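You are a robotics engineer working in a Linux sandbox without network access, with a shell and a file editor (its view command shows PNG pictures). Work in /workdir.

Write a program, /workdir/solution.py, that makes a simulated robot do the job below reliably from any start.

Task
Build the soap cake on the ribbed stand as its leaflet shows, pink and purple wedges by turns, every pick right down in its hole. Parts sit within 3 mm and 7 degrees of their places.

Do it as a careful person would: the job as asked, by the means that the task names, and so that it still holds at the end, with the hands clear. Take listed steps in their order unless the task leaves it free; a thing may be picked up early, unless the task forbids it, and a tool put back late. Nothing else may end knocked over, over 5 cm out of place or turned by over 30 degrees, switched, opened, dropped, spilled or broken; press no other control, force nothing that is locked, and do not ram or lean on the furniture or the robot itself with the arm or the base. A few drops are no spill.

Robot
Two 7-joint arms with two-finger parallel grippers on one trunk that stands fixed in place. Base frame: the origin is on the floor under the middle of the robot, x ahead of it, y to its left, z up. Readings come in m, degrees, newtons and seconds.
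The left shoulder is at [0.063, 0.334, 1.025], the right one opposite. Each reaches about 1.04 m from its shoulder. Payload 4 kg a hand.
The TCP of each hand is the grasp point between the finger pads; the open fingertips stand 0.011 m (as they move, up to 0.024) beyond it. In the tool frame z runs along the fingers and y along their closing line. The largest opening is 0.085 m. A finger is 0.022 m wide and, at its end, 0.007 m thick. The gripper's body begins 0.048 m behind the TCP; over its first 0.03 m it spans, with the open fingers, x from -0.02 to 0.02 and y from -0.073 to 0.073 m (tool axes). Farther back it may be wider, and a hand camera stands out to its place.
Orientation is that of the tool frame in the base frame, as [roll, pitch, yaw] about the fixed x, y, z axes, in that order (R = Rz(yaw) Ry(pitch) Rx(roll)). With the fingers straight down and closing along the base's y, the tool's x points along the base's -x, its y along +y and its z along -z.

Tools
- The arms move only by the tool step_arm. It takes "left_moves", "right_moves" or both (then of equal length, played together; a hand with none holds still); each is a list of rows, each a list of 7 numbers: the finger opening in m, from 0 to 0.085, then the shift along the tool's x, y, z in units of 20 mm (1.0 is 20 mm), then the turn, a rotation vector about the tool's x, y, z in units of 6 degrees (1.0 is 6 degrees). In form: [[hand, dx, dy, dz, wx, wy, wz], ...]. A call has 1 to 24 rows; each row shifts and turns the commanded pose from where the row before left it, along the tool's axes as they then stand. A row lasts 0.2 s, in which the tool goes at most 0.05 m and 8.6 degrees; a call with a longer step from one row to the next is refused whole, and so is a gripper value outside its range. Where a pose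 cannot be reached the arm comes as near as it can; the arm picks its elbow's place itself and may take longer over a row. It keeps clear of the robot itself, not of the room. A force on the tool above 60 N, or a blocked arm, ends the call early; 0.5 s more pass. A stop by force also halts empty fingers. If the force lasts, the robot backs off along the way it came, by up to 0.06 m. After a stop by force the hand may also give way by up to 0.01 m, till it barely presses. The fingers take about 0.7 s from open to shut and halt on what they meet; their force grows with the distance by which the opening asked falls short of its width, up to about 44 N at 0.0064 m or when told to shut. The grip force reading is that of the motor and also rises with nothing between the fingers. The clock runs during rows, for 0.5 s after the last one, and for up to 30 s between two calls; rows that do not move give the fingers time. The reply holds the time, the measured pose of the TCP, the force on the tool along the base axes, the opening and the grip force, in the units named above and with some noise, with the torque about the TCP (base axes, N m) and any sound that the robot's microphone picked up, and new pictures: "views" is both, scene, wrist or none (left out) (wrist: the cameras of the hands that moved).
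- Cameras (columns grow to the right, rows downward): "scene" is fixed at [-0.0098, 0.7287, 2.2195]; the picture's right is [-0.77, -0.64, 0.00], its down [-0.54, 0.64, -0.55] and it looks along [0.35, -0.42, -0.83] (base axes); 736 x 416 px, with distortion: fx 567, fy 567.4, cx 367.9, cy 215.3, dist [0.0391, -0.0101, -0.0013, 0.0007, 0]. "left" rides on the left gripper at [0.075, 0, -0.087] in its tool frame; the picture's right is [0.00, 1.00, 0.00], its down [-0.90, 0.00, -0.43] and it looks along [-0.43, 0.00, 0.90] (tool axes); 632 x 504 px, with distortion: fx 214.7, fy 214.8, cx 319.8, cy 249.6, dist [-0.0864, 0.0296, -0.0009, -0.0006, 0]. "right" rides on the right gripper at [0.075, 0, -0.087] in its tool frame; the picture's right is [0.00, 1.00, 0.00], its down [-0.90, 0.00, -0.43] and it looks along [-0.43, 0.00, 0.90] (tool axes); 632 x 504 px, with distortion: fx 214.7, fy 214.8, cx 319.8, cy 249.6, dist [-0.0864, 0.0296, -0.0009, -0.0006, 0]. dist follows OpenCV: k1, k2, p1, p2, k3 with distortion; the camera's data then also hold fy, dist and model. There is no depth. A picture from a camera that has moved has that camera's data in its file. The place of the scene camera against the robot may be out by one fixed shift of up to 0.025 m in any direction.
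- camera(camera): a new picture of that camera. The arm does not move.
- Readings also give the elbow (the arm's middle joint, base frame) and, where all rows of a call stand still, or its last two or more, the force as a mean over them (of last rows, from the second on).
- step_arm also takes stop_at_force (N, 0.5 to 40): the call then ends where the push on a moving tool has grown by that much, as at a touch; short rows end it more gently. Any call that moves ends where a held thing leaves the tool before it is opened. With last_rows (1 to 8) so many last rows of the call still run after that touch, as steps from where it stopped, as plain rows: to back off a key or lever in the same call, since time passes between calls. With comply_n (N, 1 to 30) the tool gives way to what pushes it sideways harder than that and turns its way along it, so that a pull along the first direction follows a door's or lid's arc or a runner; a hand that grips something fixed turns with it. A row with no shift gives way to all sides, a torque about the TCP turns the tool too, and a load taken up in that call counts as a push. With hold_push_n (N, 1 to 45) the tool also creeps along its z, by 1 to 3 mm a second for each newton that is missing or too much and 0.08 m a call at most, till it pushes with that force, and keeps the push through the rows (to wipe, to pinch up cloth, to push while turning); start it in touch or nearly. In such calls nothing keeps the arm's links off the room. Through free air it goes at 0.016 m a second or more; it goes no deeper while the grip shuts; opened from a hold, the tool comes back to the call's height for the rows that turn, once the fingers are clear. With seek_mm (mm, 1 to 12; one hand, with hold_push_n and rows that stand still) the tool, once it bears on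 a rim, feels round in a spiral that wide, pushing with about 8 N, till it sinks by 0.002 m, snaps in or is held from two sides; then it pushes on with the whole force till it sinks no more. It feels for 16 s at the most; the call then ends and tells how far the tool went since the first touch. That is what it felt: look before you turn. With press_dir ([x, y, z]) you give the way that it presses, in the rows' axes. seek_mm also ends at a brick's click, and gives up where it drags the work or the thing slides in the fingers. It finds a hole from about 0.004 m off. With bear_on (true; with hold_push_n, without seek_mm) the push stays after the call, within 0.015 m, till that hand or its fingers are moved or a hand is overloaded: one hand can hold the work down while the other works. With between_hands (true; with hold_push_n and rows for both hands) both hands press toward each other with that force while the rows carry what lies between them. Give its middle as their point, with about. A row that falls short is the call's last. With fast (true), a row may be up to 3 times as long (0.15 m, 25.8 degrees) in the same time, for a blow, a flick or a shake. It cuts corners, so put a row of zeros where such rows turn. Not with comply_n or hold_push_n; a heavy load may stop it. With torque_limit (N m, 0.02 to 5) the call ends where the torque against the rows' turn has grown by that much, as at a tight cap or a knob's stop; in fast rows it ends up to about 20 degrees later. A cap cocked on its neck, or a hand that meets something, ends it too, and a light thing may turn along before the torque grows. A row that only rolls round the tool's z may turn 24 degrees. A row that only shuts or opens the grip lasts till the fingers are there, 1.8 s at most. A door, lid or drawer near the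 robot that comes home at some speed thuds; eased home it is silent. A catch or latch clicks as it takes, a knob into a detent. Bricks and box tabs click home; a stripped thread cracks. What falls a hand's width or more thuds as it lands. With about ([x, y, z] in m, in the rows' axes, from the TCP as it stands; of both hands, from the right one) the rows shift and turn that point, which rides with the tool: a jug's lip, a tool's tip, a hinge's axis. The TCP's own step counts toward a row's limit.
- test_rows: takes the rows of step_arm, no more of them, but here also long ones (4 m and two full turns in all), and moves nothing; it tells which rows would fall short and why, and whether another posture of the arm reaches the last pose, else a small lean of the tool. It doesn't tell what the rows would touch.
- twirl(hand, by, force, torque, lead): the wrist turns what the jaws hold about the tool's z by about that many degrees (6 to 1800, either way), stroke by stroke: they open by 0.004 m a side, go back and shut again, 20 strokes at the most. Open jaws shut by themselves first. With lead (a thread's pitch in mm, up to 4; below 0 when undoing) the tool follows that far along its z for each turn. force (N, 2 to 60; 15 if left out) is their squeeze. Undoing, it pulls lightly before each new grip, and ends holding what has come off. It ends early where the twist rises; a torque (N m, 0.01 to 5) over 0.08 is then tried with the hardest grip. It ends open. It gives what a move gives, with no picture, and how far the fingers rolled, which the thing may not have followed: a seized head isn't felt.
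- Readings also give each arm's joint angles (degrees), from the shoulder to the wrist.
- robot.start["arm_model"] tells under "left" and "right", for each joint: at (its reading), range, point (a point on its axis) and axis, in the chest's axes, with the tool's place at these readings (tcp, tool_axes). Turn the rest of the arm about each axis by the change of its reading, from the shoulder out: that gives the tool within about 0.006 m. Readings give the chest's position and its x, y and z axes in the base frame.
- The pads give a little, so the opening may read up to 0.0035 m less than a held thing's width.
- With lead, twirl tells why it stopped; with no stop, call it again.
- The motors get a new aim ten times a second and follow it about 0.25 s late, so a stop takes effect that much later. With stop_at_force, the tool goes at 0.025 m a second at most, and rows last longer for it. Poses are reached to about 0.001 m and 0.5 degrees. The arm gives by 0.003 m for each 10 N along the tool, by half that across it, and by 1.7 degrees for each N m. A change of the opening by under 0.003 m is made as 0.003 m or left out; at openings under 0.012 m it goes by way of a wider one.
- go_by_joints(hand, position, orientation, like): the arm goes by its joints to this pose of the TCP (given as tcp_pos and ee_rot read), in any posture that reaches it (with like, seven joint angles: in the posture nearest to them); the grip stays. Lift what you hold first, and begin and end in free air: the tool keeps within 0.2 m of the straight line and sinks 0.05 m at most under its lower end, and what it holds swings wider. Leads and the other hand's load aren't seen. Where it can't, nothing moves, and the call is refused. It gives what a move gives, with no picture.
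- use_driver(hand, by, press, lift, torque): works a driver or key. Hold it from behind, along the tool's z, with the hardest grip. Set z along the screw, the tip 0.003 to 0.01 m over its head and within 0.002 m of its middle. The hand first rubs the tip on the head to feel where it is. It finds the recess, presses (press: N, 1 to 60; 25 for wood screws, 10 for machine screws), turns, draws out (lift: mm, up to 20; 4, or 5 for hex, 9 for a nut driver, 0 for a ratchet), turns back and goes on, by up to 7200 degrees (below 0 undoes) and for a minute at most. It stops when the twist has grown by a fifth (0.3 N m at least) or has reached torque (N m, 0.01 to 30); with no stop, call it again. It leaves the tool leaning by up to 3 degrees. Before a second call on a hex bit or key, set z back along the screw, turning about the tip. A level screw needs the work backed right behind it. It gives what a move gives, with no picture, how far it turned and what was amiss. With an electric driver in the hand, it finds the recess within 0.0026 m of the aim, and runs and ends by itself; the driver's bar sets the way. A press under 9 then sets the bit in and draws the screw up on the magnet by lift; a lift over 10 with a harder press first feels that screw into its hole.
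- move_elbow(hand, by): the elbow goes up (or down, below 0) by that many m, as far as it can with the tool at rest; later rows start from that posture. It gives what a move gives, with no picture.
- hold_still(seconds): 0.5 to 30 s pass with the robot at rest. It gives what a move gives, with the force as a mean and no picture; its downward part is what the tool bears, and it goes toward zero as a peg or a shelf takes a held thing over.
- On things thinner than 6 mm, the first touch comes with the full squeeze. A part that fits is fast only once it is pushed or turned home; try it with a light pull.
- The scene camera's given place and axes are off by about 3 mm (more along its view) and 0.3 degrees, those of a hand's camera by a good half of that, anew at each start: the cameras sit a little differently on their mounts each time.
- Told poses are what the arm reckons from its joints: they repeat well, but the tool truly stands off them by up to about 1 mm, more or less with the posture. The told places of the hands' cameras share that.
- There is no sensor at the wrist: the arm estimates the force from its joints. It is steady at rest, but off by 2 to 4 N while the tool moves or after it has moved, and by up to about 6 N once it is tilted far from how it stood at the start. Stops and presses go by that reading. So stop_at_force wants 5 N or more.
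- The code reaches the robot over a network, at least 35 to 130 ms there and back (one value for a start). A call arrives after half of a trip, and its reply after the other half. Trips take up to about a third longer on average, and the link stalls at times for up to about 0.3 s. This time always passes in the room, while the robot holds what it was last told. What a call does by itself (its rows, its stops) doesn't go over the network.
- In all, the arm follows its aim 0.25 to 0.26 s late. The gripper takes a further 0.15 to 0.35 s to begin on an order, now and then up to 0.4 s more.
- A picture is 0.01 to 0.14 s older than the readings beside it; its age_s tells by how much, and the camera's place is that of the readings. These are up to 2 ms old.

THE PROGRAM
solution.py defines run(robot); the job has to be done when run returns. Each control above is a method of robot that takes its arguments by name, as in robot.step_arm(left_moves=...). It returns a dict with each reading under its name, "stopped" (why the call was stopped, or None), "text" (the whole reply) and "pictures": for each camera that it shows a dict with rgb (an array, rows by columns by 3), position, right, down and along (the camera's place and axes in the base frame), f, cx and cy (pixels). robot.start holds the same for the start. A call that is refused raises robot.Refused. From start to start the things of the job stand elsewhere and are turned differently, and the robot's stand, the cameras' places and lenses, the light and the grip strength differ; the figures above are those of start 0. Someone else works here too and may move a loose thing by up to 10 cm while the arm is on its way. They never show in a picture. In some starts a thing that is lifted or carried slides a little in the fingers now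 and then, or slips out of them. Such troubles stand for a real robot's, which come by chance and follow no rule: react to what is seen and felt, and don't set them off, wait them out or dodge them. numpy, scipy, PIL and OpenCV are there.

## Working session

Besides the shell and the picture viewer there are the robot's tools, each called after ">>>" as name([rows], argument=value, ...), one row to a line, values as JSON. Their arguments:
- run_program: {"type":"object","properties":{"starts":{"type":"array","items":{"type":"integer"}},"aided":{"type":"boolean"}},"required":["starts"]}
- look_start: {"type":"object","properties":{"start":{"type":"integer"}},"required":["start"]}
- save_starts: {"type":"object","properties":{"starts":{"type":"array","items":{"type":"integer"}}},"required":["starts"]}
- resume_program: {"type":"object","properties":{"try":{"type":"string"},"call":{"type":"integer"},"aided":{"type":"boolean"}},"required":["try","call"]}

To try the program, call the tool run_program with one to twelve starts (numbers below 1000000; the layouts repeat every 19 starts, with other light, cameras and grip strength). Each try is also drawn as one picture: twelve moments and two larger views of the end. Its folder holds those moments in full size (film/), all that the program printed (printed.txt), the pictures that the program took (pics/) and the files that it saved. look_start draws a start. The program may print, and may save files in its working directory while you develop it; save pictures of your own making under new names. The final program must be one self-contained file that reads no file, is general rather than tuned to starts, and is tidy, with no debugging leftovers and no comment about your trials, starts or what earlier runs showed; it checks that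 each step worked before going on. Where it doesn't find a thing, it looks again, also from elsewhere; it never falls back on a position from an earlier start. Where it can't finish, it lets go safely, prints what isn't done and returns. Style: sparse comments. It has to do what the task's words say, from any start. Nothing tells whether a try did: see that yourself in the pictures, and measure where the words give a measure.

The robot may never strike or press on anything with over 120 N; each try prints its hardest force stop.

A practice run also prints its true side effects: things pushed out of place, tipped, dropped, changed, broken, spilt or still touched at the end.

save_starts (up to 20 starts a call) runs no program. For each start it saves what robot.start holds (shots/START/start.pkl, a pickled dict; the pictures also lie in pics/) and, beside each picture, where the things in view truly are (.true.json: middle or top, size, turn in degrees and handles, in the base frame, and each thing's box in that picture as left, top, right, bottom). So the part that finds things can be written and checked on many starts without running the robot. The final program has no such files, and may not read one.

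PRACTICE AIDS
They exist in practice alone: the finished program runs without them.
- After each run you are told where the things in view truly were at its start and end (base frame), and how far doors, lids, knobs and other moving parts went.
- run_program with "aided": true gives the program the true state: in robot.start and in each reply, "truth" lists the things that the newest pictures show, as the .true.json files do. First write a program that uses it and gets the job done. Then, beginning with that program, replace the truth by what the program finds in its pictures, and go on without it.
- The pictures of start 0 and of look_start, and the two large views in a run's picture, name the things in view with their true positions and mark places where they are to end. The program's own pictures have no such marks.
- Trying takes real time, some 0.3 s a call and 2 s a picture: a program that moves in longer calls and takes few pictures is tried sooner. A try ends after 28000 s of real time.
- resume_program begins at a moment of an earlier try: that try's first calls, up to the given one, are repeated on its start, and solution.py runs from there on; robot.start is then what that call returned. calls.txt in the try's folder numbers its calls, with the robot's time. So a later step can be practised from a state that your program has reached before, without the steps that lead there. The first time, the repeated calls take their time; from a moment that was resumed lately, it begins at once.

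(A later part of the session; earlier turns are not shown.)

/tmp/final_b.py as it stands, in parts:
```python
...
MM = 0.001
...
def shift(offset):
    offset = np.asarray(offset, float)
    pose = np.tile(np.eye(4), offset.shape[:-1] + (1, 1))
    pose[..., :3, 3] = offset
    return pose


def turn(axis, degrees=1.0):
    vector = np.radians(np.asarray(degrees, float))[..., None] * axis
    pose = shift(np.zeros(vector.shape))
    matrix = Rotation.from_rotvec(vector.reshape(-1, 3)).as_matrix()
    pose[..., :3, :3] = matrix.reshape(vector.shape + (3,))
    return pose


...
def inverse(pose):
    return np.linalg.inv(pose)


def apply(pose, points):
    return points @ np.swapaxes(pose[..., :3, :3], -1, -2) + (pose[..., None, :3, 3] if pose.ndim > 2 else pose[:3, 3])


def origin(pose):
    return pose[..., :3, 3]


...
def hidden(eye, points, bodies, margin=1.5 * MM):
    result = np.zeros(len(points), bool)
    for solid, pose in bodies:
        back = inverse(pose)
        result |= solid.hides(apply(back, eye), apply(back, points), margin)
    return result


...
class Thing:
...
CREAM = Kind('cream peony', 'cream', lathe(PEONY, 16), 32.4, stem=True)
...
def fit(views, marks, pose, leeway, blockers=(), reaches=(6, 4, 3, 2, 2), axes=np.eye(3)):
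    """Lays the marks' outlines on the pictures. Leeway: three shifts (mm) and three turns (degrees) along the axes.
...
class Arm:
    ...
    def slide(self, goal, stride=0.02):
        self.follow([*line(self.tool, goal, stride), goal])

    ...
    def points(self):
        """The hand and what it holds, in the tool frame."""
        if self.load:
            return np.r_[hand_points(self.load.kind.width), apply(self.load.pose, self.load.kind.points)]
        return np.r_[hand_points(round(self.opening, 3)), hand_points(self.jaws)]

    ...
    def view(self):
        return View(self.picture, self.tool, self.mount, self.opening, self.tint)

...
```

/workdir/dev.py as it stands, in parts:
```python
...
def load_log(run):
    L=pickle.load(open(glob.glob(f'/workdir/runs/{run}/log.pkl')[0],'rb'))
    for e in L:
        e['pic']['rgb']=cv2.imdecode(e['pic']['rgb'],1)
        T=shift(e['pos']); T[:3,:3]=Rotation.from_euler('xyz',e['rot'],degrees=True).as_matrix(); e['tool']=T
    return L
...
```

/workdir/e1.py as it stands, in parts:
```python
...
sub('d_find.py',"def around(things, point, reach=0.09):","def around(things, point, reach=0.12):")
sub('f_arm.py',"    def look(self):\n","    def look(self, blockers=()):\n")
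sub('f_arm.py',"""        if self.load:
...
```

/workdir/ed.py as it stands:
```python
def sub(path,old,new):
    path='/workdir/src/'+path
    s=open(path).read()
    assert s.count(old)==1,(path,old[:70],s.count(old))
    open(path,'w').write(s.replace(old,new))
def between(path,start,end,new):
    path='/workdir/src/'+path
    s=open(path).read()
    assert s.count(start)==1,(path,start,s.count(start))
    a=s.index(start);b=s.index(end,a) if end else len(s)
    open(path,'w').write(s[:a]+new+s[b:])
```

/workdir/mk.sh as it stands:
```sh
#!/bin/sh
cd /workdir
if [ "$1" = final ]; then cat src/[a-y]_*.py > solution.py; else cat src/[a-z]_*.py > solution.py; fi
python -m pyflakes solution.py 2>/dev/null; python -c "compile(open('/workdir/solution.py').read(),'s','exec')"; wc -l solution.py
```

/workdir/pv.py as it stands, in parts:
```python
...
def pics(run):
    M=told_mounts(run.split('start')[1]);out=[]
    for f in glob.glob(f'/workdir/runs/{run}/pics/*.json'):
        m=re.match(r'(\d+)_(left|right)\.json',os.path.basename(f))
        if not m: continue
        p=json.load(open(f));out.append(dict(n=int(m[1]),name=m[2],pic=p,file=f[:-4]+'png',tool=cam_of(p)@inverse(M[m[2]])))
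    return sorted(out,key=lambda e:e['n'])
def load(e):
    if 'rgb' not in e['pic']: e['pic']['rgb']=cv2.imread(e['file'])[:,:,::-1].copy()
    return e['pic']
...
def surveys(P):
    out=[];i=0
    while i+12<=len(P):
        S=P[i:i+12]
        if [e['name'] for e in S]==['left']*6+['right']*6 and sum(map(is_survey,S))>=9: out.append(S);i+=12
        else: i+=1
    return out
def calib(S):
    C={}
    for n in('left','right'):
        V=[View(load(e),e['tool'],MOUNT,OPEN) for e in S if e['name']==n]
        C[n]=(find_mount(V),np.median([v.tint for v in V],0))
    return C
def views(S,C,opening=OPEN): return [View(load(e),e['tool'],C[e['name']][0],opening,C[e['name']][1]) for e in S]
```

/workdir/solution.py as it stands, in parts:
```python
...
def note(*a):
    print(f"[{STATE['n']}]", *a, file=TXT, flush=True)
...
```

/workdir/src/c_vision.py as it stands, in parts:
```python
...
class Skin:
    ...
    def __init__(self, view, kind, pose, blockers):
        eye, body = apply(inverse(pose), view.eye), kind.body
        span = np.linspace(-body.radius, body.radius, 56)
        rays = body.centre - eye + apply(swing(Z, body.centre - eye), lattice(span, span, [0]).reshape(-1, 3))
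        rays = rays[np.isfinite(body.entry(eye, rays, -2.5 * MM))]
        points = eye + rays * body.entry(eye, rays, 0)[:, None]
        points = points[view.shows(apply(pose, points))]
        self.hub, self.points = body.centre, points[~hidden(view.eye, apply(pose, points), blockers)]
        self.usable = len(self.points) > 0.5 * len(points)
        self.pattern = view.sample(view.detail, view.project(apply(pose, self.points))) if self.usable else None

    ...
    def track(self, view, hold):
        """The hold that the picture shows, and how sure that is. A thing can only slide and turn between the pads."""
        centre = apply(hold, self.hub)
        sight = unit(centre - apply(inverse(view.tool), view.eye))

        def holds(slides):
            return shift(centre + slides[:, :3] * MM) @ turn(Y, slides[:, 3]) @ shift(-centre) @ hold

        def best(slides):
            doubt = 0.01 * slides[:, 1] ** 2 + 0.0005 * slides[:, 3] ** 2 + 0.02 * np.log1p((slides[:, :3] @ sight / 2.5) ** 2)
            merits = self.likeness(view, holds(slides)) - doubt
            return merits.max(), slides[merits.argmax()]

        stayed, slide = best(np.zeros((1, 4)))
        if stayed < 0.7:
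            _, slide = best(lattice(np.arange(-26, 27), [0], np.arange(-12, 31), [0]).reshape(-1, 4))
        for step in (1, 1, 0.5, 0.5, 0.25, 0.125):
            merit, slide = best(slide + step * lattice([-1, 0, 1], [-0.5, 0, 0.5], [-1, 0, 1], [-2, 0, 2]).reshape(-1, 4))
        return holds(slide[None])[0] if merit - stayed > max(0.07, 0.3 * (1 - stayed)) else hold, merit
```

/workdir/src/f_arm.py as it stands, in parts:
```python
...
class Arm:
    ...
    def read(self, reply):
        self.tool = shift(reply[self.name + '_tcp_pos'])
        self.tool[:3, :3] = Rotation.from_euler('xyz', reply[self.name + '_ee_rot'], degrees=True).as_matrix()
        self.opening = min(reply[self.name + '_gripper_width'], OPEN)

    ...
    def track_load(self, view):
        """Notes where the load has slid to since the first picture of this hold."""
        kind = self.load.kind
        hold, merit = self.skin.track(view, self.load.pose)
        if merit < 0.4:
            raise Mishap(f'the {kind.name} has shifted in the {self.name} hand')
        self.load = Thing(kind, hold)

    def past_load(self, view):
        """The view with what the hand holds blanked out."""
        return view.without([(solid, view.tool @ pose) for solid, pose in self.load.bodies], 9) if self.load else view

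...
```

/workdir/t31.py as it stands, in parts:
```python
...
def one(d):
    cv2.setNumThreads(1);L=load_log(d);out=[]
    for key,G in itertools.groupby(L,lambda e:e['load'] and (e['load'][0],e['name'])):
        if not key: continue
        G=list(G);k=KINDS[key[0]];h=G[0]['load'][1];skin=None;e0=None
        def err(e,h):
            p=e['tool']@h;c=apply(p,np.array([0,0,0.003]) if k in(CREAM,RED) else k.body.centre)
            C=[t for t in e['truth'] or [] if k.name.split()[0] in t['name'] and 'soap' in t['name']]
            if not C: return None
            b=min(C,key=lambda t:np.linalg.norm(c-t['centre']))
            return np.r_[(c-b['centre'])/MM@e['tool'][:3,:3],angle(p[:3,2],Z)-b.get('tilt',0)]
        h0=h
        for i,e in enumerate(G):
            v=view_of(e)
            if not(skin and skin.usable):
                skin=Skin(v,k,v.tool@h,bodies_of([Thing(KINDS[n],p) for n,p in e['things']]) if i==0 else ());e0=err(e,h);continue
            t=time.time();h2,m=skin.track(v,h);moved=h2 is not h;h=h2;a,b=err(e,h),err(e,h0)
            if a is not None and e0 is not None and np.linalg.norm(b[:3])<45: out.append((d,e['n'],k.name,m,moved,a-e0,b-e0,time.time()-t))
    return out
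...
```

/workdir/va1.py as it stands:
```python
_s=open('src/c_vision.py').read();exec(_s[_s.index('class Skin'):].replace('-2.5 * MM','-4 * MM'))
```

```bash
cd /workdir && cat > va3.py <<'E'
_old=Skin
class Skin(_old):
    def __init__(self, view, kind, pose, blockers):
        _old.__init__(self, view, kind, pose, blockers); self.kind=kind
    def outlined(self, view, hold):
        return fit([view], self.kind.marks[:1], view.tool @ hold, [0.3] * 6, reaches=(3, 2))[1][0]
    def track(self, view, hold):
        h,m=_old.track(self,view,hold)
        a,b=self.outlined(view,hold),self.outlined(view,h)
        self.info=(a,b,(apply(h,self.hub)-apply(hold,self.hub))/MM)
        return h,m
E
sed -e 's/time.time()-t))$/time.time()-t,getattr(skin,"info",None),err(e,hp)-e0))/' -e 's/t=time.time();h2,m=/t=time.time();hp=h;h2,m=/' t31.py > t32.py; export OMP_NUM_THREADS=1 OPENBLAS_NUM_THREADS=1; python t32.py va3.py >/dev/null; python - <<'E'
import pickle,numpy as np
np.set_printoptions(precision=0,suppress=True)
R=pickle.load(open('/workdir/v/track.pkl','rb'))
N=lambda v:np.linalg.norm(v[:3])
for k in sorted(set(r[2] for r in R)): print(k[:6],np.percentile([r[8][1] for r in R if r[2]==k and N(r[5])<1.5],[0,5,50]).round(2).tolist(),end='; ')
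print()
rows=[r for r in R if r[4] or r[3]<0.5]
rows.sort(key=lambda r:r[8][1]-r[8][0])
for r in rows: print(r[0][1:].replace('_start','/'),r[1],r[2][:3],f'm{r[3]:.2f} o{r[8][0]:.2f}>{r[8][1]:.2f} e{N(r[9]):.1f}>{N(r[5]):.1f}',end=' | ')
E
```

```text
cream  [0.08, 0.36, 0.66]; pink w [0.27, 0.44, 0.74]; purple [0.31, 0.5, 0.74]; red pe [0.25, 0.44, 0.66]; 
20/61 542 cre m0.71 o0.71>0.40 e0.6>2.0 | 13/9 145 pin m0.87 o0.63>0.48 e2.7>2.2 | 15/23 339 cre m0.70 o0.81>0.67 e2.5>2.4 | 20/61 436 cre m0.51 o0.25>0.11 e1.0>22.9 | 12/17 340 cre m0.66 o0.75>0.64 e1.6>3.0 | 13/7 493 cre m0.68 o0.65>0.55 e0.6>5.2 | 13/11 438 cre m0.66 o0.77>0.67 e1.1>1.8 | 14/33 394 cre m0.57 o0.75>0.66 e0.9>0.8 | 12/3 548 cre m0.49 o0.62>0.55 e0.8>1.3 | 12/3 627 red m0.85 o0.79>0.72 e1.7>1.9 | 14/4 605 red m0.84 o0.68>0.63 e1.6>2.8 | 12/2 130 pin m0.95 o0.65>0.59 e1.1>1.1 | 15/36 472 red m0.77 o0.80>0.76 e0.9>0.2 | 14/35 396 cre m0.59 o0.70>0.67 e1.2>0.6 | 14/4 502 cre m0.67 o0.32>0.29 e0.5>0.8 | 12/17 438 red m0.78 o0.85>0.82 e1.5>1.3 | 12/5 413 cre m0.84 o0.46>0.45 e0.7>0.4 | 14/4 227 pur m0.88 o0.51>0.50 e4.0>3.1 | 13/9 496 cre m0.69 o0.51>0.50 e0.7>0.9 | 13/1 351 cre m0.80 o0.67>0.67 e0.2>0.6 | 15/21 399 cre m0.48 o0.70>0.69 e1.7>2.3 | 13/9 627 red m0.80 o0.62>0.62 e0.2>0.7 | 13/1 321 cre m0.46 o0.58>0.58 e2.3>2.3 | 13/1 324 cre m0.46 o0.59>0.59 e2.9>2.9 | 15/23 472 cre m0.39 o0.38>0.38 e0.4>0.4 | 14/27 425 cre m0.67 o0.60>0.60 e0.7>1.3 | 12/3 696 red m0.84 o0.46>0.47 e0.7>0.3 | 14/4 362 pur m0.87 o0.43>0.45 e2.8>1.8 | 14/38 565 red m0.76 o0.59>0.61 e1.3>2.0 | 12/5 146 pin m0.90 o0.49>0.53 e1.8>0.9 | 12/17 409 cre m0.61 o0.66>0.71 e0.5>2.3 | 13/7 630 red m0.82 o0.78>0.85 e0.5>1.1 | 14/38 377 pur m0.95 o0.39>0.47 e1.4>1.6 | 12/5 541 red m0.88 o0.63>0.71 e4.7>2.8 | 13/9 688 red m0.89 o0.34>0.44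 e0.6>0.8 | 12/3 629 red m0.85 o0.50>0.61 e3.2>2.8 | 12/17 230 pur m0.90 o0.57>0.69 e0.6>0.5 | 14/4 574 red m0.88 o0.61>0.74 e3.0>1.8 | 15/20 536 red m0.87 o0.45>0.60 e3.8>2.6 | 15/20 346 cre m0.57 o0.24>0.43 e2.0>2.4 | 12/5 346 cre m0.74 o0.34>0.55 e2.4>1.6 | 13/1 319 cre m0.48 o0.24>0.49 e1.4>2.2 | 12/2 428 cre m0.57 o0.31>0.56 e1.6>1.9 | 14/31 261 pur m0.95 o0.50>0.75 e2.8>1.3 | 13/6 572 red m0.81 o0.44>0.70 e2.1>2.2 | 14/31 510 red m0.85 o0.45>0.72 e3.4>1.3 | 14/4 68 pin m0.88 o0.21>0.52 e1.6>1.0 | 12/3 421 cre m0.59 o0.24>0.61 e2.5>0.9 | 15/20 578 red m0.88 o0.18>0.58 e3.8>1.1 | 12/17 106 pin m0.77 o0.14>0.54 e11.4>1.4 | 13/6 105 pin m0.87 o0.19>0.61 e5.1>1.2 | 14/4 540 red m0.75 o0.28>0.70 e4.3>1.6 | 12/5 113 pin m0.90 o0.26>0.69 e3.1>0.8 | 15/20 74 pin m0.91 o0.31>0.75 e6.4>1.1 | 12/3 75 pin m0.90 o0.36>0.80 e7.5>1.1 | 13/9 81 pin m0.91 o0.30>0.77 e8.0>1.5 | 12/3 231 pur m0.91 o0.06>0.54 e6.8>1.1 | 15/23 269 pur m0.93 o0.16>0.68 e4.7>1.0 | 13/9 334 pur m0.89 o0.20>0.73 e5.2>1.5 | 13/4 135 pin m0.88 o0.08>0.62 e3.6>1.9 | 12/3 233 pur m0.76 o0.18>0.74 e5.7>0.8 | 13/9 142 pin m0.85 o0.03>0.61 e11.0>1.8 | 15/20 43 pin m0.87 o0.06>0.66 e6.2>1.6 | 12/3 346 pur m0.92 o0.05>0.66 e3.4>1.5 | 14/31 448 red m0.85 o0.10>0.73 e5.1>2.1 | 15/20 77 pin m0.93 o0.15>0.78 e3.3>0.6 | 12/5 83 pin m0.89 o0.07>0.70 e3.1>0.7 | 14/38 232 pur m0.90 o0.18>0.82 e5.2>0.9 | 14/4 165 pin m0.92 o0.07>0.75 e1.3>1.5 | 12/5 118 pin m0.84 o0.05>0.76 e4.2>1.6 | 14/38 202 pur m0.93 o0.06>0.77 e5.8>1.0 | 14/38 52 pin m0.91 o0.17>0.91 e5.3>0.8 | 12/2 526 red m0.79 o0.02>0.82 e4.3>2.7 | 
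```

```bash
cd /workdir && python - <<'E'
from ed import *
sub('c_vision.py', """        self.hub, self.points = body.centre, points[~hidden(view.eye, apply(pose, points), blockers)]
""", """        self.kind, self.points = kind, points[~hidden(view.eye, apply(pose, points), blockers)]
""")
sub('c_vision.py', """    def track(self, view, hold):
""", """    def outlined(self, view, hold):
        return fit([view], self.kind.marks[:1], view.tool @ hold, np.full(6, 0.3), reaches=(3, 2))[1][0]

    def track(self, view, hold):
""")
sub('c_vision.py', "centre = apply(hold, self.hub)", "centre = apply(hold, self.kind.body.centre)")
sub('c_vision.py', """        return holds(slide[None])[0] if merit - stayed > max(0.07, 0.3 * (1 - stayed)) else hold, merit
""", """        slid, outline = holds(slide[None])[0], self.outlined(view, hold)
        loss = max(outline - self.outlined(view, slid), 0)  # a change of light can mimic a slide, but not in the outline
        if merit - stayed - 3 * loss > max(0.07, 0.3 * (1 - stayed)):
            return slid, merit
        return hold, max(merit, outline)
""")
E
export OMP_NUM_THREADS=1 OPENBLAS_NUM_THREADS=1; python t31.py; python - <<'E'
import pickle
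R=pickle.load(open('/workdir/v/track.pkl','rb'))
print([(r[1],round(float(r[3]),2),r[4],r[5].round(1).tolist()) for r in R if r[0]=='020_start61' and 430<r[1]<445])
E
```

```text
1319 true slides 71 merit [0.39 0.58 0.68 0.91] err of slid [1.3 2.7 4.4] err of others [ 0.8  2.4 16.2] moves w/o slide 15 t 0.09
014_start4 607 red peony 0.82 True [-1.3  1.5  2.9 -0.2] [-1.  1.  2. -0.]
015_start23 472 cream peo 0.39 False [-0.2  0.1  0.3 -3.9] [-0.  0.  0. -4.]
015_start23 629 red peony 0.83 False [ 2.2  0.1 -3.8 -1.1] [ 2.  0. -4. -1.]
020_start61 441 cream peo 0.58 True [-8.9  0.5 13.5 -4.1] [-0.  1.  0. -3.]
[(436, 0.51, False, [-0.2, 0.7, 0.7, -2.4]), (438, 0.59, False, [-0.4, 0.3, 0.5, -2.4]), (441, 0.58, True, [-8.9, 0.5, 13.5, -4.1])]
```

```bash
cd /workdir && python - <<'E'
from ed import *
sub('f_arm.py', """        self.load = Thing(kind, hold)

    def past_load""", """        self.load = Thing(kind, hold)
        if merit < 0.7:  # the light on it has changed
            self.skin = Skin(view, kind, view.tool @ hold, ())

    def past_load""")
sub('f_arm.py', '"""Notes where the load has slid to since the first picture of this hold."""', '"""Notes where the load has slid to in the fingers."""')
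s=open('t31.py').read().replace("            if a is not None and e0","            if m<0.7: skin=Skin(v,k,v.tool@h,())\n            if a is not None and e0")
open('t31.py','w').write(s)
E
export OMP_NUM_THREADS=1 OPENBLAS_NUM_THREADS=1; python t31.py; python - <<'E'
import pickle
R=pickle.load(open('/workdir/v/track.pkl','rb'))
print([(r[1],round(float(r[3]),2),r[4],r[5].round(1).tolist()) for r in R if r[0]=='020_start61' and 430<r[1]<445])
E
python - <<'E'
import sys; sys.argv=['x']
from pv import *
# the two unaided carries of the same peony, from their pictures
for run,ns in (('016_start42',(545,549)),('018_start61',None)):
    P=pics(run);C=calib(surveys(P)[0])
    if not ns: i=[e['n'] for e in P].index(436);ns=[e['n'] for e in P[i-3:i+1]]
    E=[e for e in P if e['n'] in ns];V=views(E,C,0.0328)
    p=shift([.761,.029,.752])@turn(Z,0)
    L={e['n']:e for e in load_log('020_start61')};pose=L[433]['tool']@L[433]['load'][1]
    pose,_=fit(V[:1],CREAM.marks[:1],pose,(2,2,2,2,2,2));h=inverse(V[0].tool)@pose;sk=Skin(V[0],CREAM,pose,())
    for e,v in zip(E[1:],V[1:]):
        h2,m=sk.track(v,h);print(run,e['n'],round(m,2),((origin(h2)-origin(h))*1000).round(1),round(sk.outlined(v,h),2));h=h2
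        if m<.7: sk=Skin(v,CREAM,v.tool@h,())
E
```

```text
1319 true slides 71 merit [0.39 0.65 0.73 0.91] err of slid [1.3 2.7 4.4] err of others [0.8 2.3 3.5] moves w/o slide 12 t 0.08
014_start4 607 red peony 0.82 True [-1.3  1.5  2.9 -0.2] [-1.  1.  2. -0.]
015_start23 472 cream peo 0.39 False [-0.2  0.1  0.3 -3.9] [-0.  0.  0. -4.]
015_start23 629 red peony 0.83 False [ 2.2  0.1 -3.8 -1.1] [ 2.  0. -4. -1.]
[(436, 0.51, False, [-0.2, 0.7, 0.7, -2.4]), (438, 0.9, False, [-0.4, 0.3, 0.5, -2.4]), (441, 0.92, False, [-0.2, 0.6, 0.2, -3.2])]
016_start42 549 0.36 [-0.2  0.6 -1.1] 0.36
018_start61 431 0.45 [0. 0. 0.] 0.27
018_start61 433 0.93 [0. 0. 0.] 0.16
018_start61 436 0.97 [0. 0. 0.] 0.28
```

```bash
cd /workdir && ./mk.sh final && cp solution.py /tmp/final_c.py && md5sum solution.py && grep -c "pickle\|truth\|note(" solution.py; diff /tmp/final_b.py solution.py
```

```text
1567 solution.py
25a12270bfda698133fe464e01208ab6  solution.py
0
463c463
<         self.hub, self.points = body.centre, points[~hidden(view.eye, apply(pose, points), blockers)]
---
>         self.kind, self.points = kind, points[~hidden(view.eye, apply(pose, points), blockers)]
472a473,475
>     def outlined(self, view, hold):
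>         return fit([view], self.kind.marks[:1], view.tool @ hold, np.full(6, 0.3), reaches=(3, 2))[1][0]
> 
475c478
<         centre = apply(hold, self.hub)
---
>         centre = apply(hold, self.kind.body.centre)
491c494,498
<         return holds(slide[None])[0] if merit - stayed > max(0.07, 0.3 * (1 - stayed)) else hold, merit
---
>         slid, outline = holds(slide[None])[0], self.outlined(view, hold)
>         loss = max(outline - self.outlined(view, slid), 0)  # a change of light can mimic a slide, but not in the outline
>         if merit - stayed - 3 * loss > max(0.07, 0.3 * (1 - stayed)):
>             return slid, merit
>         return hold, max(merit, outline)
1108c1115
<         """Notes where the load has slid to since the first picture of this hold."""
---
>         """Notes where the load has slid to in the fingers."""
1113a1121,1122
>         if merit < 0.7:  # the light on it has changed
>             self.skin = Skin(view, kind, view.tool @ hold, ())
```

>>> run_program(starts=[59,63,64,67,70,72,74,77,80,99])

```text
start 59: the program ran to its end; ended at 1341 s after 722 calls; force stops 0; side effects: none; picture: runs/021_start59/film.png
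truly, at the start (base frame, m): pink soap wedge middle [0.572, -0.004, 0.762], turned 5.0 degrees; cream soap peony middle [0.876, -0.021, 0.755], turned -130.0 degrees; pink soap wedge middle [0.601, 0.072, 0.762], turned 178.0 degrees; cream soap peony middle [0.671, 0.119, 0.761], turned -21.0 degrees; pink soap wedge middle [0.597, 0.147, 0.762], turned 3.0 degrees; cream soap peony middle [0.673, 0.269, 0.755], turned 56.0 degrees; pink soap wedge middle [0.593, 0.223, 0.762], turned 178.0 degrees; cream soap peony middle [0.873, 0.206, 0.755], turned 7.0 degrees; purple soap wedge middle [0.586, -0.157, 0.762], turned 0.0 degrees; red soap peony middle [0.688, -0.25, 0.761], turned -90.0 degrees; purple soap wedge middle [0.601, -0.242, 0.762], turned 178.0 degrees; red soap peony middle [0.552, -0.31, 0.755], turned 126.0 degrees; purple soap wedge middle [0.581, -0.381, 0.762], turned 2.0 degrees; red soap peony middle [0.836, -0.213, 0.755], turned -132.0 degrees; purple soap wedge middle [0.57, -0.502, 0.762], turned 3.0 degrees; red soap peony middle [0.791, -0.344, 0.753], turned 85.0 degrees
truly, at the end (base frame, m): pink soap wedge middle [0.74, -0.14, 0.792], turned -90.0 degrees; cream soap peony middle [0.682, -0.084, 0.818], turned -75.0 degrees; pink soap wedge middle [0.685, -0.084, 0.792], turned 180.0 degrees; cream soap peony middle [0.74, -0.141, 0.818], turned -62.0 degrees; pink soap wedge middle [0.797, -0.085, 0.792], turned 0.0 degrees; cream soap peony middle [0.799, -0.085, 0.818], turned 15.0 degrees; pink soap wedge middle [0.741, -0.029, 0.792], turned 90.0 degrees; cream soap peony middle [0.741, -0.028, 0.818], turned 13.0 degrees; purple soap wedge middle [0.78, -0.046, 0.792], turned 45.0 degrees; red soap peony middle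 [0.701, -0.125, 0.818], turned -26.0 degrees; purple soap wedge middle [0.779, -0.124, 0.792], turned -45.0 degrees; red soap peony middle [0.701, -0.044, 0.818], turned 129.0 degrees; purple soap wedge middle [0.702, -0.046, 0.792], turned 135.0 degrees; red soap peony middle [0.779, -0.126, 0.818], turned -121.0 degrees; purple soap wedge middle [0.702, -0.124, 0.792], turned -135.0 degrees; red soap peony middle [0.781, -0.045, 0.818], turned 50.0 degrees
The cake is built.

start 63: the program ran to its end; ended at 1354 s after 706 calls; force stops 0; side effects: none; picture: runs/021_start63/film.png
truly, at the start (base frame, m): pink soap wedge middle [0.556, 0.098, 0.762], turned -1.0 degrees; cream soap peony middle [0.792, 0.273, 0.755], turned -130.0 degrees; pink soap wedge middle [0.53, 0.181, 0.762], turned -175.0 degrees; cream soap peony middle [0.839, 0.207, 0.755], turned 115.0 degrees; pink soap wedge middle [0.558, 0.272, 0.762], turned -125.0 degrees; cream soap peony middle [0.612, 0.349, 0.755], turned 42.0 degrees; pink soap wedge middle [0.509, 0.35, 0.763], turned 85.0 degrees; cream soap peony middle [0.801, 0.39, 0.755], turned -64.0 degrees; purple soap wedge middle [0.547, -0.067, 0.762], turned -2.0 degrees; red soap peony middle [0.84, -0.204, 0.755], turned -47.0 degrees; purple soap wedge middle [0.551, -0.142, 0.762], turned 178.0 degrees; red soap peony middle [0.633, -0.185, 0.761], turned -24.0 degrees; purple soap wedge middle [0.547, -0.217, 0.762], turned 3.0 degrees; red soap peony middle [0.513, -0.401, 0.755], turned 8.0 degrees; purple soap wedge middle [0.551, -0.292, 0.762], turned -179.0 degrees; red soap peony middle [0.801, -0.129, 0.755], turned 33.0 degrees
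truly, at the end (base frame, m): pink soap wedge middle [0.69, -0.039, 0.792], turned -90.0 degrees; pink soap wedge middle [0.635, 0.016, 0.792], turned -180.0 degrees; pink soap wedge middle [0.689, 0.07, 0.792], turned 90.0 degrees; purple soap wedge middle [0.73, 0.054, 0.792], turned 45.0 degrees; purple soap wedge middle [0.652, 0.054, 0.792], turned 135.0 degrees; purple soap wedge middle [0.73, -0.023, 0.792], turned -44.0 degrees; purple soap wedge middle [0.652, -0.023, 0.792], turned -136.0 degrees; short mold wall middle [0.55, -0.599, 0.76], turned -90.0 degrees; sage soap middle [0.595, 0.415, 0.75], turned 5.0 degrees; brass thumb nut middle [0.585, -0.387, 0.747], turned 90.0 degrees; brown mailer right front ear middle [0.546, 0.585, 0.741], turned to -0.0 degrees (shut 90.0, open 0.0); brown mailer right inner wall middle [0.63, 0.514, 0.741], turned to 0.0 degrees (shut 90.0, open 0.0); brown mailer right wall top middle [0.63, 0.545, 0.741], turned to 0.0 degrees (shut 90.0, open 0.0); brown mailer right outer wall middle [0.63, 0.578, 0.741], turned to -0.0 degrees (shut 90.0, open 0.0); brass thumb nut middle [0.645, -0.387, 0.747], turned 90.0 degrees; long mold wall middle [0.71, -0.502, 0.76], turned 0.0 degrees
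truly, parts that move: brown mailer right front ear turns from 90 (shut) to 0 (open) degrees: -0 at the start, -0 to -0 on the way, -0 at the end; brown mailer right inner wall turns from 90 (shut) to 0 (open) degrees: 0 at the start, 0 to 0 on the way, 0 at the end; brown mailer right wall top turns from 90 (shut) to 0 (open) degrees: 0 at the start, 0 to 0 on the way, 0 at the end; brown mailer right outer wall turns from 90 (shut) to 0 (open) degrees: -0 at the start, -0 to -0 on the way, -0 at the end
the pink wedge slipped out of the left hand
The cake is built.

start 64: the program ran to its end; ended at 1393 s after 737 calls; force stops 0; side effects: none; picture: runs/021_start64/film.png
truly, at the start (base frame, m): pink soap wedge middle [0.525, 0.084, 0.762], turned -5.0 degrees; cream soap peony middle [0.647, 0.129, 0.753], turned 178.0 degrees; pink soap wedge middle [0.53, 0.167, 0.762], turned 175.0 degrees; cream soap peony middle [0.826, 0.089, 0.755], turned -129.0 degrees; pink soap wedge middle [0.547, 0.247, 0.762], turned 3.0 degrees; cream soap peony middle [0.743, 0.327, 0.752], turned 117.0 degrees; pink soap wedge middle [0.555, 0.341, 0.762], turned -178.0 degrees; cream soap peony middle [0.63, 0.348, 0.755], turned -63.0 degrees; purple soap wedge middle [0.535, -0.066, 0.762], turned 0.0 degrees; red soap peony middle [0.731, -0.293, 0.752], turned 113.0 degrees; purple soap wedge middle [0.551, -0.142, 0.762], turned 178.0 degrees; red soap peony middle [0.531, -0.38, 0.755], turned -23.0 degrees; purple soap wedge middle [0.547, -0.217, 0.762], turned 3.0 degrees; red soap peony middle [0.631, -0.29, 0.753], turned -52.0 degrees; purple soap wedge middle [0.551, -0.292, 0.762], turned -179.0 degrees; red soap peony middle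 [0.754, -0.122, 0.755], turned -168.0 degrees
truly, at the end (base frame, m): pink soap wedge middle [0.689, -0.04, 0.792], turned -90.0 degrees; cream soap peony middle [0.689, -0.042, 0.818], turned -88.0 degrees; pink soap wedge middle [0.69, 0.07, 0.792], turned 91.0 degrees; cream soap peony middle [0.635, 0.016, 0.818], turned 132.0 degrees; pink soap wedge middle [0.746, 0.015, 0.792], turned 0.0 degrees; cream soap peony middle [0.748, 0.015, 0.818], turned 40.0 degrees; pink soap wedge middle [0.636, 0.016, 0.792], turned -180.0 degrees; cream soap peony middle [0.69, 0.073, 0.818], turned -142.0 degrees; purple soap wedge middle [0.73, 0.054, 0.792], turned 45.0 degrees; red soap peony middle [0.651, 0.055, 0.818], turned -128.0 degrees; purple soap wedge middle [0.652, 0.054, 0.792], turned 135.0 degrees; red soap peony middle [0.732, 0.055, 0.818], turned -21.0 degrees; purple soap wedge middle [0.729, -0.025, 0.792], turned -45.0 degrees; purple soap wedge middle [0.652, -0.023, 0.792], turned -135.0 degrees; red soap peony middle [0.65, -0.024, 0.818], turned 169.0 degrees; tall round soap middle [0.691, 0.015, 0.807], turned -135.0 degrees
the tall round soap is not where it was
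The cake is built.

start 67: the program ran to its end; ended at 1232 s after 677 calls; force stops 0; side effects: none; picture: runs/021_start67/film.png
truly, at the start (base frame, m): pink soap wedge middle [0.524, 0.147, 0.762], turned -180.0 degrees; cream soap peony middle [0.812, 0.311, 0.755], turned -96.0 degrees; pink soap wedge middle [0.551, 0.222, 0.762], turned 178.0 degrees; cream soap peony middle [0.639, 0.285, 0.761], turned -20.0 degrees; pink soap wedge middle [0.534, 0.299, 0.762], turned 5.0 degrees; cream soap peony middle [0.715, 0.407, 0.755], turned 136.0 degrees; pink soap wedge middle [0.504, 0.445, 0.763], turned -51.0 degrees; cream soap peony middle [0.757, 0.312, 0.755], turned -69.0 degrees; purple soap wedge middle [0.53, -0.002, 0.762], turned -8.0 degrees; red soap peony middle [0.636, -0.079, 0.761], turned -89.0 degrees; purple soap wedge middle [0.546, -0.098, 0.762], turned -180.0 degrees; red soap peony middle [0.816, -0.042, 0.755], turned -3.0 degrees; purple soap wedge middle [0.541, -0.175, 0.762], turned -100.0 degrees; red soap peony middle [0.671, -0.284, 0.755], turned -109.0 degrees; purple soap wedge middle [0.517, -0.274, 0.762], turned 154.0 degrees; red soap peony middle [0.796, -0.098, 0.755], turned 42.0 degrees
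truly, at the end (base frame, m): pink soap wedge middle [0.69, 0.12, 0.792], turned 90.0 degrees; pink soap wedge middle [0.69, 0.009, 0.792], turned -90.0 degrees; cream soap peony middle [0.69, 0.122, 0.818], turned 35.0 degrees; pink soap wedge middle [0.636, 0.065, 0.792], turned 180.0 degrees; pink soap wedge middle [0.746, 0.066, 0.792], turned 0.0 degrees; purple soap wedge middle [0.73, 0.103, 0.792], turned 45.0 degrees; purple soap wedge middle [0.652, 0.104, 0.792], turned 135.0 degrees; purple soap wedge middle [0.651, 0.026, 0.792], turned -135.0 degrees; red soap peony middle [0.651, 0.106, 0.818], turned 64.0 degrees; short mold wall middle [0.55, -0.549, 0.76], turned -90.0 degrees; sage soap middle [0.595, 0.465, 0.75], turned 5.0 degrees; brown mailer right inner wall middle [0.63, 0.563, 0.741], turned to 0.0 degrees (shut 90.0, open 0.0); brass thumb nut middle [0.585, -0.337, 0.747], turned 90.0 degrees; brown mailer right front ear middle [0.546, 0.635, 0.741], turned to -0.0 degrees (shut 90.0, open 0.0); brown mailer right wall top middle [0.63, 0.595, 0.741], turned to 0.0 degrees (shut 90.0, open 0.0); long mold wall middle [0.71, -0.452, 0.76], turned 0.0 degrees
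truly, parts that move: brown mailer right inner wall turns from 90 (shut) to 0 (open) degrees: 0 at the start, 0 to 0 on the way, 0 at the end; brown mailer right front ear turns from 90 (shut) to 0 (open) degrees: -0 at the start, -0 to -0 on the way, -0 at the end; brown mailer right wall top turns from 90 (shut) to 0 (open) degrees: 0 at the start, 0 to 0 on the way, 0 at the end
The cake is built.

start 70: the program ran to its end; ended at 1423 s after 753 calls; force stops 0; side effects: none; picture: runs/021_start70/film.png
truly, at the start (base frame, m): pink soap wedge middle [0.547, 0.097, 0.762], turned -2.0 degrees; cream soap peony middle [0.641, 0.13, 0.753], turned -7.0 degrees; pink soap wedge middle [0.551, 0.172, 0.762], turned 178.0 degrees; cream soap peony middle [0.749, 0.231, 0.752], turned -97.0 degrees; pink soap wedge middle [0.557, 0.249, 0.762], turned 0.0 degrees; cream soap peony middle [0.579, 0.317, 0.755], turned -63.0 degrees; pink soap wedge middle [0.512, 0.399, 0.762], turned -173.0 degrees; cream soap peony middle [0.849, 0.236, 0.755], turned -152.0 degrees; purple soap wedge middle [0.547, -0.067, 0.762], turned -2.0 degrees; red soap peony middle [0.601, -0.127, 0.753], turned -90.0 degrees; purple soap wedge middle [0.551, -0.142, 0.762], turned 178.0 degrees; red soap peony middle [0.769, -0.295, 0.755], turned -90.0 degrees; purple soap wedge middle [0.53, -0.229, 0.762], turned -13.0 degrees; red soap peony middle [0.645, -0.314, 0.752], turned -5.0 degrees; purple soap wedge middle [0.548, -0.323, 0.762], turned 114.0 degrees; red soap peony middle [0.705, -0.205, 0.761], turned 120.0 degrees
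truly, at the end (base frame, m): pink soap wedge middle [0.69, -0.04, 0.792], turned -90.0 degrees; cream soap peony middle [0.69, -0.042, 0.818], turned 79.0 degrees; pink soap wedge middle [0.636, 0.015, 0.792], turned -180.0 degrees; cream soap peony middle [0.747, 0.014, 0.818], turned 178.0 degrees; pink soap wedge middle [0.69, 0.071, 0.792], turned 90.0 degrees; cream soap peony middle [0.69, 0.073, 0.818], turned -72.0 degrees; pink soap wedge middle [0.746, 0.014, 0.792], turned 0.0 degrees; purple soap wedge middle [0.73, 0.054, 0.792], turned 45.0 degrees; purple soap wedge middle [0.652, 0.054, 0.792], turned 136.0 degrees; purple soap wedge middle [0.73, -0.023, 0.792], turned -45.0 degrees; red soap peony middle [0.732, -0.025, 0.818], turned 122.0 degrees; purple soap wedge middle [0.652, -0.023, 0.792], turned -135.0 degrees; red soap peony middle [0.651, 0.055, 0.818], turned 175.0 degrees; big yellow soap peony middle [0.692, 0.014, 0.866], turned 92.0 degrees; short mold wall middle [0.55, -0.599, 0.76], turned -90.0 degrees; sage soap middle [0.595, 0.415, 0.75], turned 5.0 degrees
the tall round soap slipped out of the left hand
The cake is built.

start 72: the program ran to its end; ended at 1329 s after 726 calls; force stops 0; side effects: none; picture: runs/021_start72/film.png
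truly, at the start (base frame, m): pink soap wedge middle [0.547, 0.097, 0.762], turned -2.0 degrees; cream soap peony middle [0.65, 0.156, 0.761], turned -90.0 degrees; pink soap wedge middle [0.533, 0.172, 0.762], turned 101.0 degrees; cream soap peony middle [0.887, 0.208, 0.755], turned -49.0 degrees; pink soap wedge middle [0.547, 0.247, 0.762], turned 3.0 degrees; cream soap peony middle [0.711, 0.353, 0.755], turned 114.0 degrees; pink soap wedge middle [0.532, 0.337, 0.762], turned 171.0 degrees; cream soap peony middle [0.716, 0.222, 0.761], turned 120.0 degrees; purple soap wedge middle [0.526, -0.067, 0.762], turned 5.0 degrees; red soap peony middle [0.651, -0.13, 0.761], turned -94.0 degrees; purple soap wedge middle [0.567, -0.153, 0.762], turned -89.0 degrees; red soap peony middle [0.826, -0.153, 0.755], turned -126.0 degrees; purple soap wedge middle [0.544, -0.252, 0.762], turned -90.0 degrees; red soap peony middle [0.653, -0.336, 0.755], turned -123.0 degrees; purple soap wedge middle [0.562, -0.324, 0.762], turned 102.0 degrees; red soap peony middle [0.746, -0.249, 0.753], turned -87.0 degrees
truly, at the end (base frame, m): pink soap wedge middle [0.691, -0.04, 0.792], turned -90.0 degrees; pink soap wedge middle [0.635, 0.015, 0.792], turned -180.0 degrees; cream soap peony middle [0.749, 0.015, 0.818], turned -136.0 degrees; pink soap wedge middle [0.747, 0.015, 0.792], turned 0.0 degrees; pink soap wedge middle [0.691, 0.07, 0.792], turned 90.0 degrees; purple soap wedge middle [0.731, 0.054, 0.792], turned 45.0 degrees; purple soap wedge middle [0.652, 0.054, 0.792], turned 135.0 degrees; red soap peony middle [0.73, -0.024, 0.818], turned -89.0 degrees; purple soap wedge middle [0.73, -0.023, 0.792], turned -45.0 degrees; purple soap wedge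 middle [0.651, -0.024, 0.792], turned -135.0 degrees; red soap peony middle [0.732, 0.056, 0.818], turned -102.0 degrees; short mold wall middle [0.55, -0.599, 0.76], turned -90.0 degrees; sage soap middle [0.595, 0.415, 0.75], turned 5.0 degrees; brass thumb nut middle [0.585, -0.387, 0.747], turned 90.0 degrees; brown mailer right front ear middle [0.546, 0.585, 0.741], turned to -0.0 degrees (shut 90.0, open 0.0); brown mailer right inner wall middle [0.63, 0.514, 0.741], turned to 0.0 degrees (shut 90.0, open 0.0)
truly, parts that move: brown mailer right front ear turns from 90 (shut) to 0 (open) degrees: -0 at the start, -0 to -0 on the way, -0 at the end; brown mailer right inner wall turns from 90 (shut) to 0 (open) degrees: 0 at the start, 0 to 0 on the way, 0 at the end
the tall round soap is not where it was
The cake is built.

start 74: the program ran to its end; ended at 1193 s after 668 calls; force stops 0; side effects: none; picture: runs/021_start74/film.png
truly, at the start (base frame, m): pink soap wedge middle [0.583, 0.187, 0.762], turned -5.0 degrees; cream soap peony middle [0.659, 0.451, 0.753], turned -178.0 degrees; pink soap wedge middle [0.599, 0.264, 0.762], turned -178.0 degrees; cream soap peony middle [0.72, 0.454, 0.752], turned 45.0 degrees; pink soap wedge middle [0.6, 0.346, 0.762], turned 7.0 degrees; cream soap peony middle [0.916, 0.332, 0.755], turned 75.0 degrees; pink soap wedge middle [0.575, 0.432, 0.762], turned 63.0 degrees; cream soap peony middle [0.834, 0.439, 0.755], turned 9.0 degrees; purple soap wedge middle [0.597, 0.033, 0.762], turned -2.0 degrees; red soap peony middle [0.689, -0.039, 0.761], turned -90.0 degrees; purple soap wedge middle [0.587, -0.042, 0.762], turned -180.0 degrees; red soap peony middle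 [0.689, -0.105, 0.761], turned -20.0 degrees; purple soap wedge middle [0.578, -0.16, 0.762], turned -11.0 degrees; red soap peony middle [0.728, -0.211, 0.753], turned 69.0 degrees; purple soap wedge middle [0.576, -0.274, 0.763], turned 84.0 degrees; red soap peony middle [0.811, -0.079, 0.755], turned 88.0 degrees
truly, at the end (base frame, m): pink soap wedge middle [0.74, 0.17, 0.792], turned 90.0 degrees; cream soap peony middle [0.684, 0.115, 0.818], turned -21.0 degrees; pink soap wedge middle [0.741, 0.06, 0.792], turned -90.0 degrees; cream soap peony middle [0.741, 0.058, 0.818], turned -34.0 degrees; pink soap wedge middle [0.795, 0.115, 0.792], turned 0.0 degrees; cream soap peony middle [0.797, 0.115, 0.818], turned 9.0 degrees; pink soap wedge middle [0.685, 0.115, 0.792], turned 180.0 degrees; cream soap peony middle [0.74, 0.172, 0.818], turned 15.0 degrees; purple soap wedge middle [0.778, 0.077, 0.792], turned -45.0 degrees; red soap peony middle [0.701, 0.074, 0.818], turned -100.0 degrees; purple soap wedge middle [0.702, 0.076, 0.792], turned -135.0 degrees; red soap peony middle [0.781, 0.155, 0.818], turned -40.0 degrees; purple soap wedge middle [0.78, 0.154, 0.792], turned 45.0 degrees; red soap peony middle [0.78, 0.076, 0.818], turned -149.0 degrees; purple soap wedge middle [0.702, 0.154, 0.792], turned 135.0 degrees; red soap peony middle [0.701, 0.155, 0.818], turned 129.0 degrees
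The cake is built.

start 77: the program ran to its end; ended at 1273 s after 689 calls; force stops 0; side effects: none; picture: runs/021_start77/film.png
truly, at the start (base frame, m): pink soap wedge middle [0.552, 0.042, 0.762], turned 0.0 degrees; cream soap peony middle [0.858, 0.256, 0.755], turned -110.0 degrees; pink soap wedge middle [0.541, 0.123, 0.762], turned -179.0 degrees; cream soap peony middle [0.879, 0.101, 0.755], turned 22.0 degrees; pink soap wedge middle [0.547, 0.197, 0.762], turned 3.0 degrees; cream soap peony middle [0.622, 0.3, 0.755], turned 81.0 degrees; pink soap wedge middle [0.55, 0.287, 0.762], turned -176.0 degrees; cream soap peony middle [0.634, 0.049, 0.757], turned -42.0 degrees; purple soap wedge middle [0.553, -0.112, 0.762], turned 179.0 degrees; red soap peony middle [0.755, -0.357, 0.755], turned -63.0 degrees; purple soap wedge middle [0.533, -0.187, 0.762], turned -180.0 degrees; red soap peony middle [0.8, -0.29, 0.755], turned -118.0 degrees; purple soap wedge middle [0.54, -0.262, 0.762], turned -3.0 degrees; red soap peony middle [0.627, -0.361, 0.752], turned 8.0 degrees; purple soap wedge middle [0.53, -0.362, 0.762], turned -177.0 degrees; red soap peony middle [0.705, -0.255, 0.761], turned 120.0 degrees
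truly, at the end (base frame, m): pink soap wedge middle [0.691, -0.089, 0.792], turned -90.0 degrees; cream soap peony middle [0.691, -0.092, 0.818], turned -125.0 degrees; pink soap wedge middle [0.636, -0.034, 0.792], turned -179.0 degrees; pink soap wedge middle [0.746, -0.034, 0.792], turned 0.0 degrees; cream soap peony middle [0.634, -0.035, 0.818], turned -109.0 degrees; pink soap wedge middle [0.691, 0.02, 0.792], turned 90.0 degrees; cream soap peony middle [0.748, -0.034, 0.818], turned 164.0 degrees; purple soap wedge middle [0.729, 0.004, 0.792], turned 46.0 degrees; red soap peony middle [0.731, -0.074, 0.818], turned -26.0 degrees; purple soap wedge middle [0.73, -0.073, 0.792], turned -45.0 degrees; purple soap wedge middle [0.651, -0.073, 0.792], turned -135.0 degrees; red soap peony middle [0.73, 0.005, 0.818], turned 67.0 degrees; purple soap wedge middle [0.651, 0.005, 0.792], turned 135.0 degrees; red soap peony middle [0.65, -0.074, 0.818], turned 34.0 degrees; tall round soap middle [0.69, -0.034, 0.807], turned -58.0 degrees; brown mailer right front ear middle [0.546, 0.535, 0.741], turned to -0.0 degrees (shut 90.0, open 0.0)
truly, parts that move: brown mailer right front ear turns from 90 (shut) to 0 (open) degrees: -0 at the start, -0 to -0 on the way, -0 at the end
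The cake is built.

start 80: the program ran to its end; ended at 1357 s after 721 calls; force stops 0; side effects: none; picture: runs/021_start80/film.png
truly, at the start (base frame, m): pink soap wedge middle [0.597, -0.003, 0.762], turned -2.0 degrees; cream soap peony middle [0.689, 0.069, 0.761], turned -90.0 degrees; pink soap wedge middle [0.614, 0.086, 0.762], turned 173.0 degrees; cream soap peony middle [0.83, 0.215, 0.755], turned -121.0 degrees; pink soap wedge middle [0.589, 0.162, 0.762], turned -179.0 degrees; cream soap peony middle [0.661, 0.252, 0.755], turned 15.0 degrees; pink soap wedge middle [0.564, 0.254, 0.762], turned -1.0 degrees; cream soap peony middle [0.761, 0.029, 0.752], turned 6.0 degrees; purple soap wedge middle [0.583, -0.159, 0.762], turned -62.0 degrees; red soap peony middle [0.689, -0.239, 0.761], turned -90.0 degrees; purple soap wedge middle [0.592, -0.241, 0.762], turned -178.0 degrees; red soap peony middle [0.816, -0.248, 0.755], turned 50.0 degrees; purple soap wedge middle [0.599, -0.317, 0.762], turned 4.0 degrees; red soap peony middle [0.643, -0.43, 0.755], turned 69.0 degrees; purple soap wedge middle [0.555, -0.408, 0.762], turned 26.0 degrees; red soap peony middle [0.755, -0.305, 0.761], turned 120.0 degrees
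truly, at the end (base frame, m): pink soap wedge middle [0.74, -0.14, 0.792], turned -89.0 degrees; cream soap peony middle [0.74, -0.142, 0.818], turned -87.0 degrees; pink soap wedge middle [0.686, -0.084, 0.792], turned -180.0 degrees; cream soap peony middle [0.739, -0.028, 0.818], turned -120.0 degrees; pink soap wedge middle [0.74, -0.03, 0.792], turned 90.0 degrees; cream soap peony middle [0.684, -0.084, 0.818], turned -150.0 degrees; pink soap wedge middle [0.795, -0.085, 0.792], turned 0.0 degrees; cream soap peony middle [0.797, -0.086, 0.818], turned 15.0 degrees; purple soap wedge middle [0.701, -0.123, 0.792], turned -135.0 degrees; red soap peony middle [0.699, -0.125, 0.818], turned -6.0 degrees; purple soap wedge middle [0.779, -0.046, 0.792], turned 45.0 degrees; red soap peony middle [0.78, -0.125, 0.818], turned 87.0 degrees; purple soap wedge middle [0.778, -0.124, 0.792], turned -45.0 degrees; red soap peony middle [0.78, -0.045, 0.818], turned -3.0 degrees; purple soap wedge middle [0.701, -0.045, 0.792], turned 135.0 degrees; red soap peony middle [0.7, -0.044, 0.818], turned 176.0 degrees
the fingers met something on their way to the cream peony
The cake is built.

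start 99: the program ran to its end; ended at 1796 s after 979 calls; force stops 0; side effects: none; picture: runs/021_start99/film.png
truly, at the start (base frame, m): pink soap wedge middle [0.597, -0.003, 0.762], turned -2.0 degrees; cream soap peony middle [0.689, 0.069, 0.761], turned -90.0 degrees; pink soap wedge middle [0.614, 0.086, 0.762], turned 173.0 degrees; cream soap peony middle [0.83, 0.215, 0.755], turned -121.0 degrees; pink soap wedge middle [0.589, 0.162, 0.762], turned -179.0 degrees; cream soap peony middle [0.661, 0.252, 0.755], turned 15.0 degrees; pink soap wedge middle [0.564, 0.254, 0.762], turned -1.0 degrees; cream soap peony middle [0.761, 0.029, 0.752], turned 6.0 degrees; purple soap wedge middle [0.583, -0.159, 0.762], turned -62.0 degrees; red soap peony middle [0.689, -0.239, 0.761], turned -90.0 degrees; purple soap wedge middle [0.592, -0.241, 0.762], turned -178.0 degrees; red soap peony middle [0.816, -0.248, 0.755], turned 50.0 degrees; purple soap wedge middle [0.599, -0.317, 0.762], turned 4.0 degrees; red soap peony middle [0.643, -0.43, 0.755], turned 69.0 degrees; purple soap wedge middle [0.555, -0.408, 0.762], turned 26.0 degrees; red soap peony middle [0.755, -0.305, 0.761], turned 120.0 degrees
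truly, at the end (base frame, m): pink soap wedge middle [0.741, -0.141, 0.792], turned -90.0 degrees; cream soap peony middle [0.798, -0.085, 0.818], turned -110.0 degrees; pink soap wedge middle [0.686, -0.084, 0.792], turned -180.0 degrees; cream soap peony middle [0.738, -0.027, 0.818], turned -126.0 degrees; pink soap wedge middle [0.739, -0.029, 0.792], turned 90.0 degrees; cream soap peony middle [0.684, -0.084, 0.818], turned 14.0 degrees; pink soap wedge middle [0.796, -0.085, 0.792], turned 0.0 degrees; cream soap peony middle [0.742, -0.143, 0.818], turned 95.0 degrees; purple soap wedge middle [0.702, -0.123, 0.792], turned -135.0 degrees; red soap peony middle [0.701, -0.125, 0.818], turned -53.0 degrees; purple soap wedge middle [0.7, -0.046, 0.792], turned 135.0 degrees; red soap peony middle [0.781, -0.126, 0.818], turned 76.0 degrees; purple soap wedge middle [0.779, -0.046, 0.792], turned 45.0 degrees; red soap peony middle [0.781, -0.045, 0.818], turned 101.0 degrees; purple soap wedge middle [0.779, -0.124, 0.792], turned -45.0 degrees; red soap peony middle [0.698, -0.045, 0.818], turned -144.0 degrees
the fingers met something on their way to the cream peony
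the fingers met something on their way to the cream peony
the red peony slipped out of the right hand
The cake is built.
```

>>> save_starts(starts=[59,63,64,67,70,72,74,77,80,99])

```text
shots/59: start.pkl, pics/000_scene.true.json, pics/000_right.true.json, pics/000_left.true.json
shots/63: start.pkl, pics/000_scene.true.json, pics/000_right.true.json, pics/000_left.true.json
shots/64: start.pkl, pics/000_scene.true.json, pics/000_right.true.json, pics/000_left.true.json
shots/67: start.pkl, pics/000_scene.true.json, pics/000_right.true.json, pics/000_left.true.json
shots/70: start.pkl, pics/000_scene.true.json, pics/000_right.true.json, pics/000_left.true.json
shots/72: start.pkl, pics/000_scene.true.json, pics/000_right.true.json, pics/000_left.true.json
shots/74: start.pkl, pics/000_scene.true.json, pics/000_right.true.json, pics/000_left.true.json
shots/77: start.pkl, pics/000_scene.true.json, pics/000_right.true.json, pics/000_left.true.json
shots/80: start.pkl, pics/000_scene.true.json, pics/000_right.true.json, pics/000_left.true.json
shots/99: start.pkl, pics/000_scene.true.json, pics/000_right.true.json, pics/000_left.true.json
```

```bash
cd /workdir && md5sum solution.py /tmp/final_c.py runs/021_start99/solution.py
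```

```text
25a12270bfda698133fe464e01208ab6  solution.py
25a12270bfda698133fe464e01208ab6  /tmp/final_c.py
25a12270bfda698133fe464e01208ab6  runs/021_start99/solution.py
```

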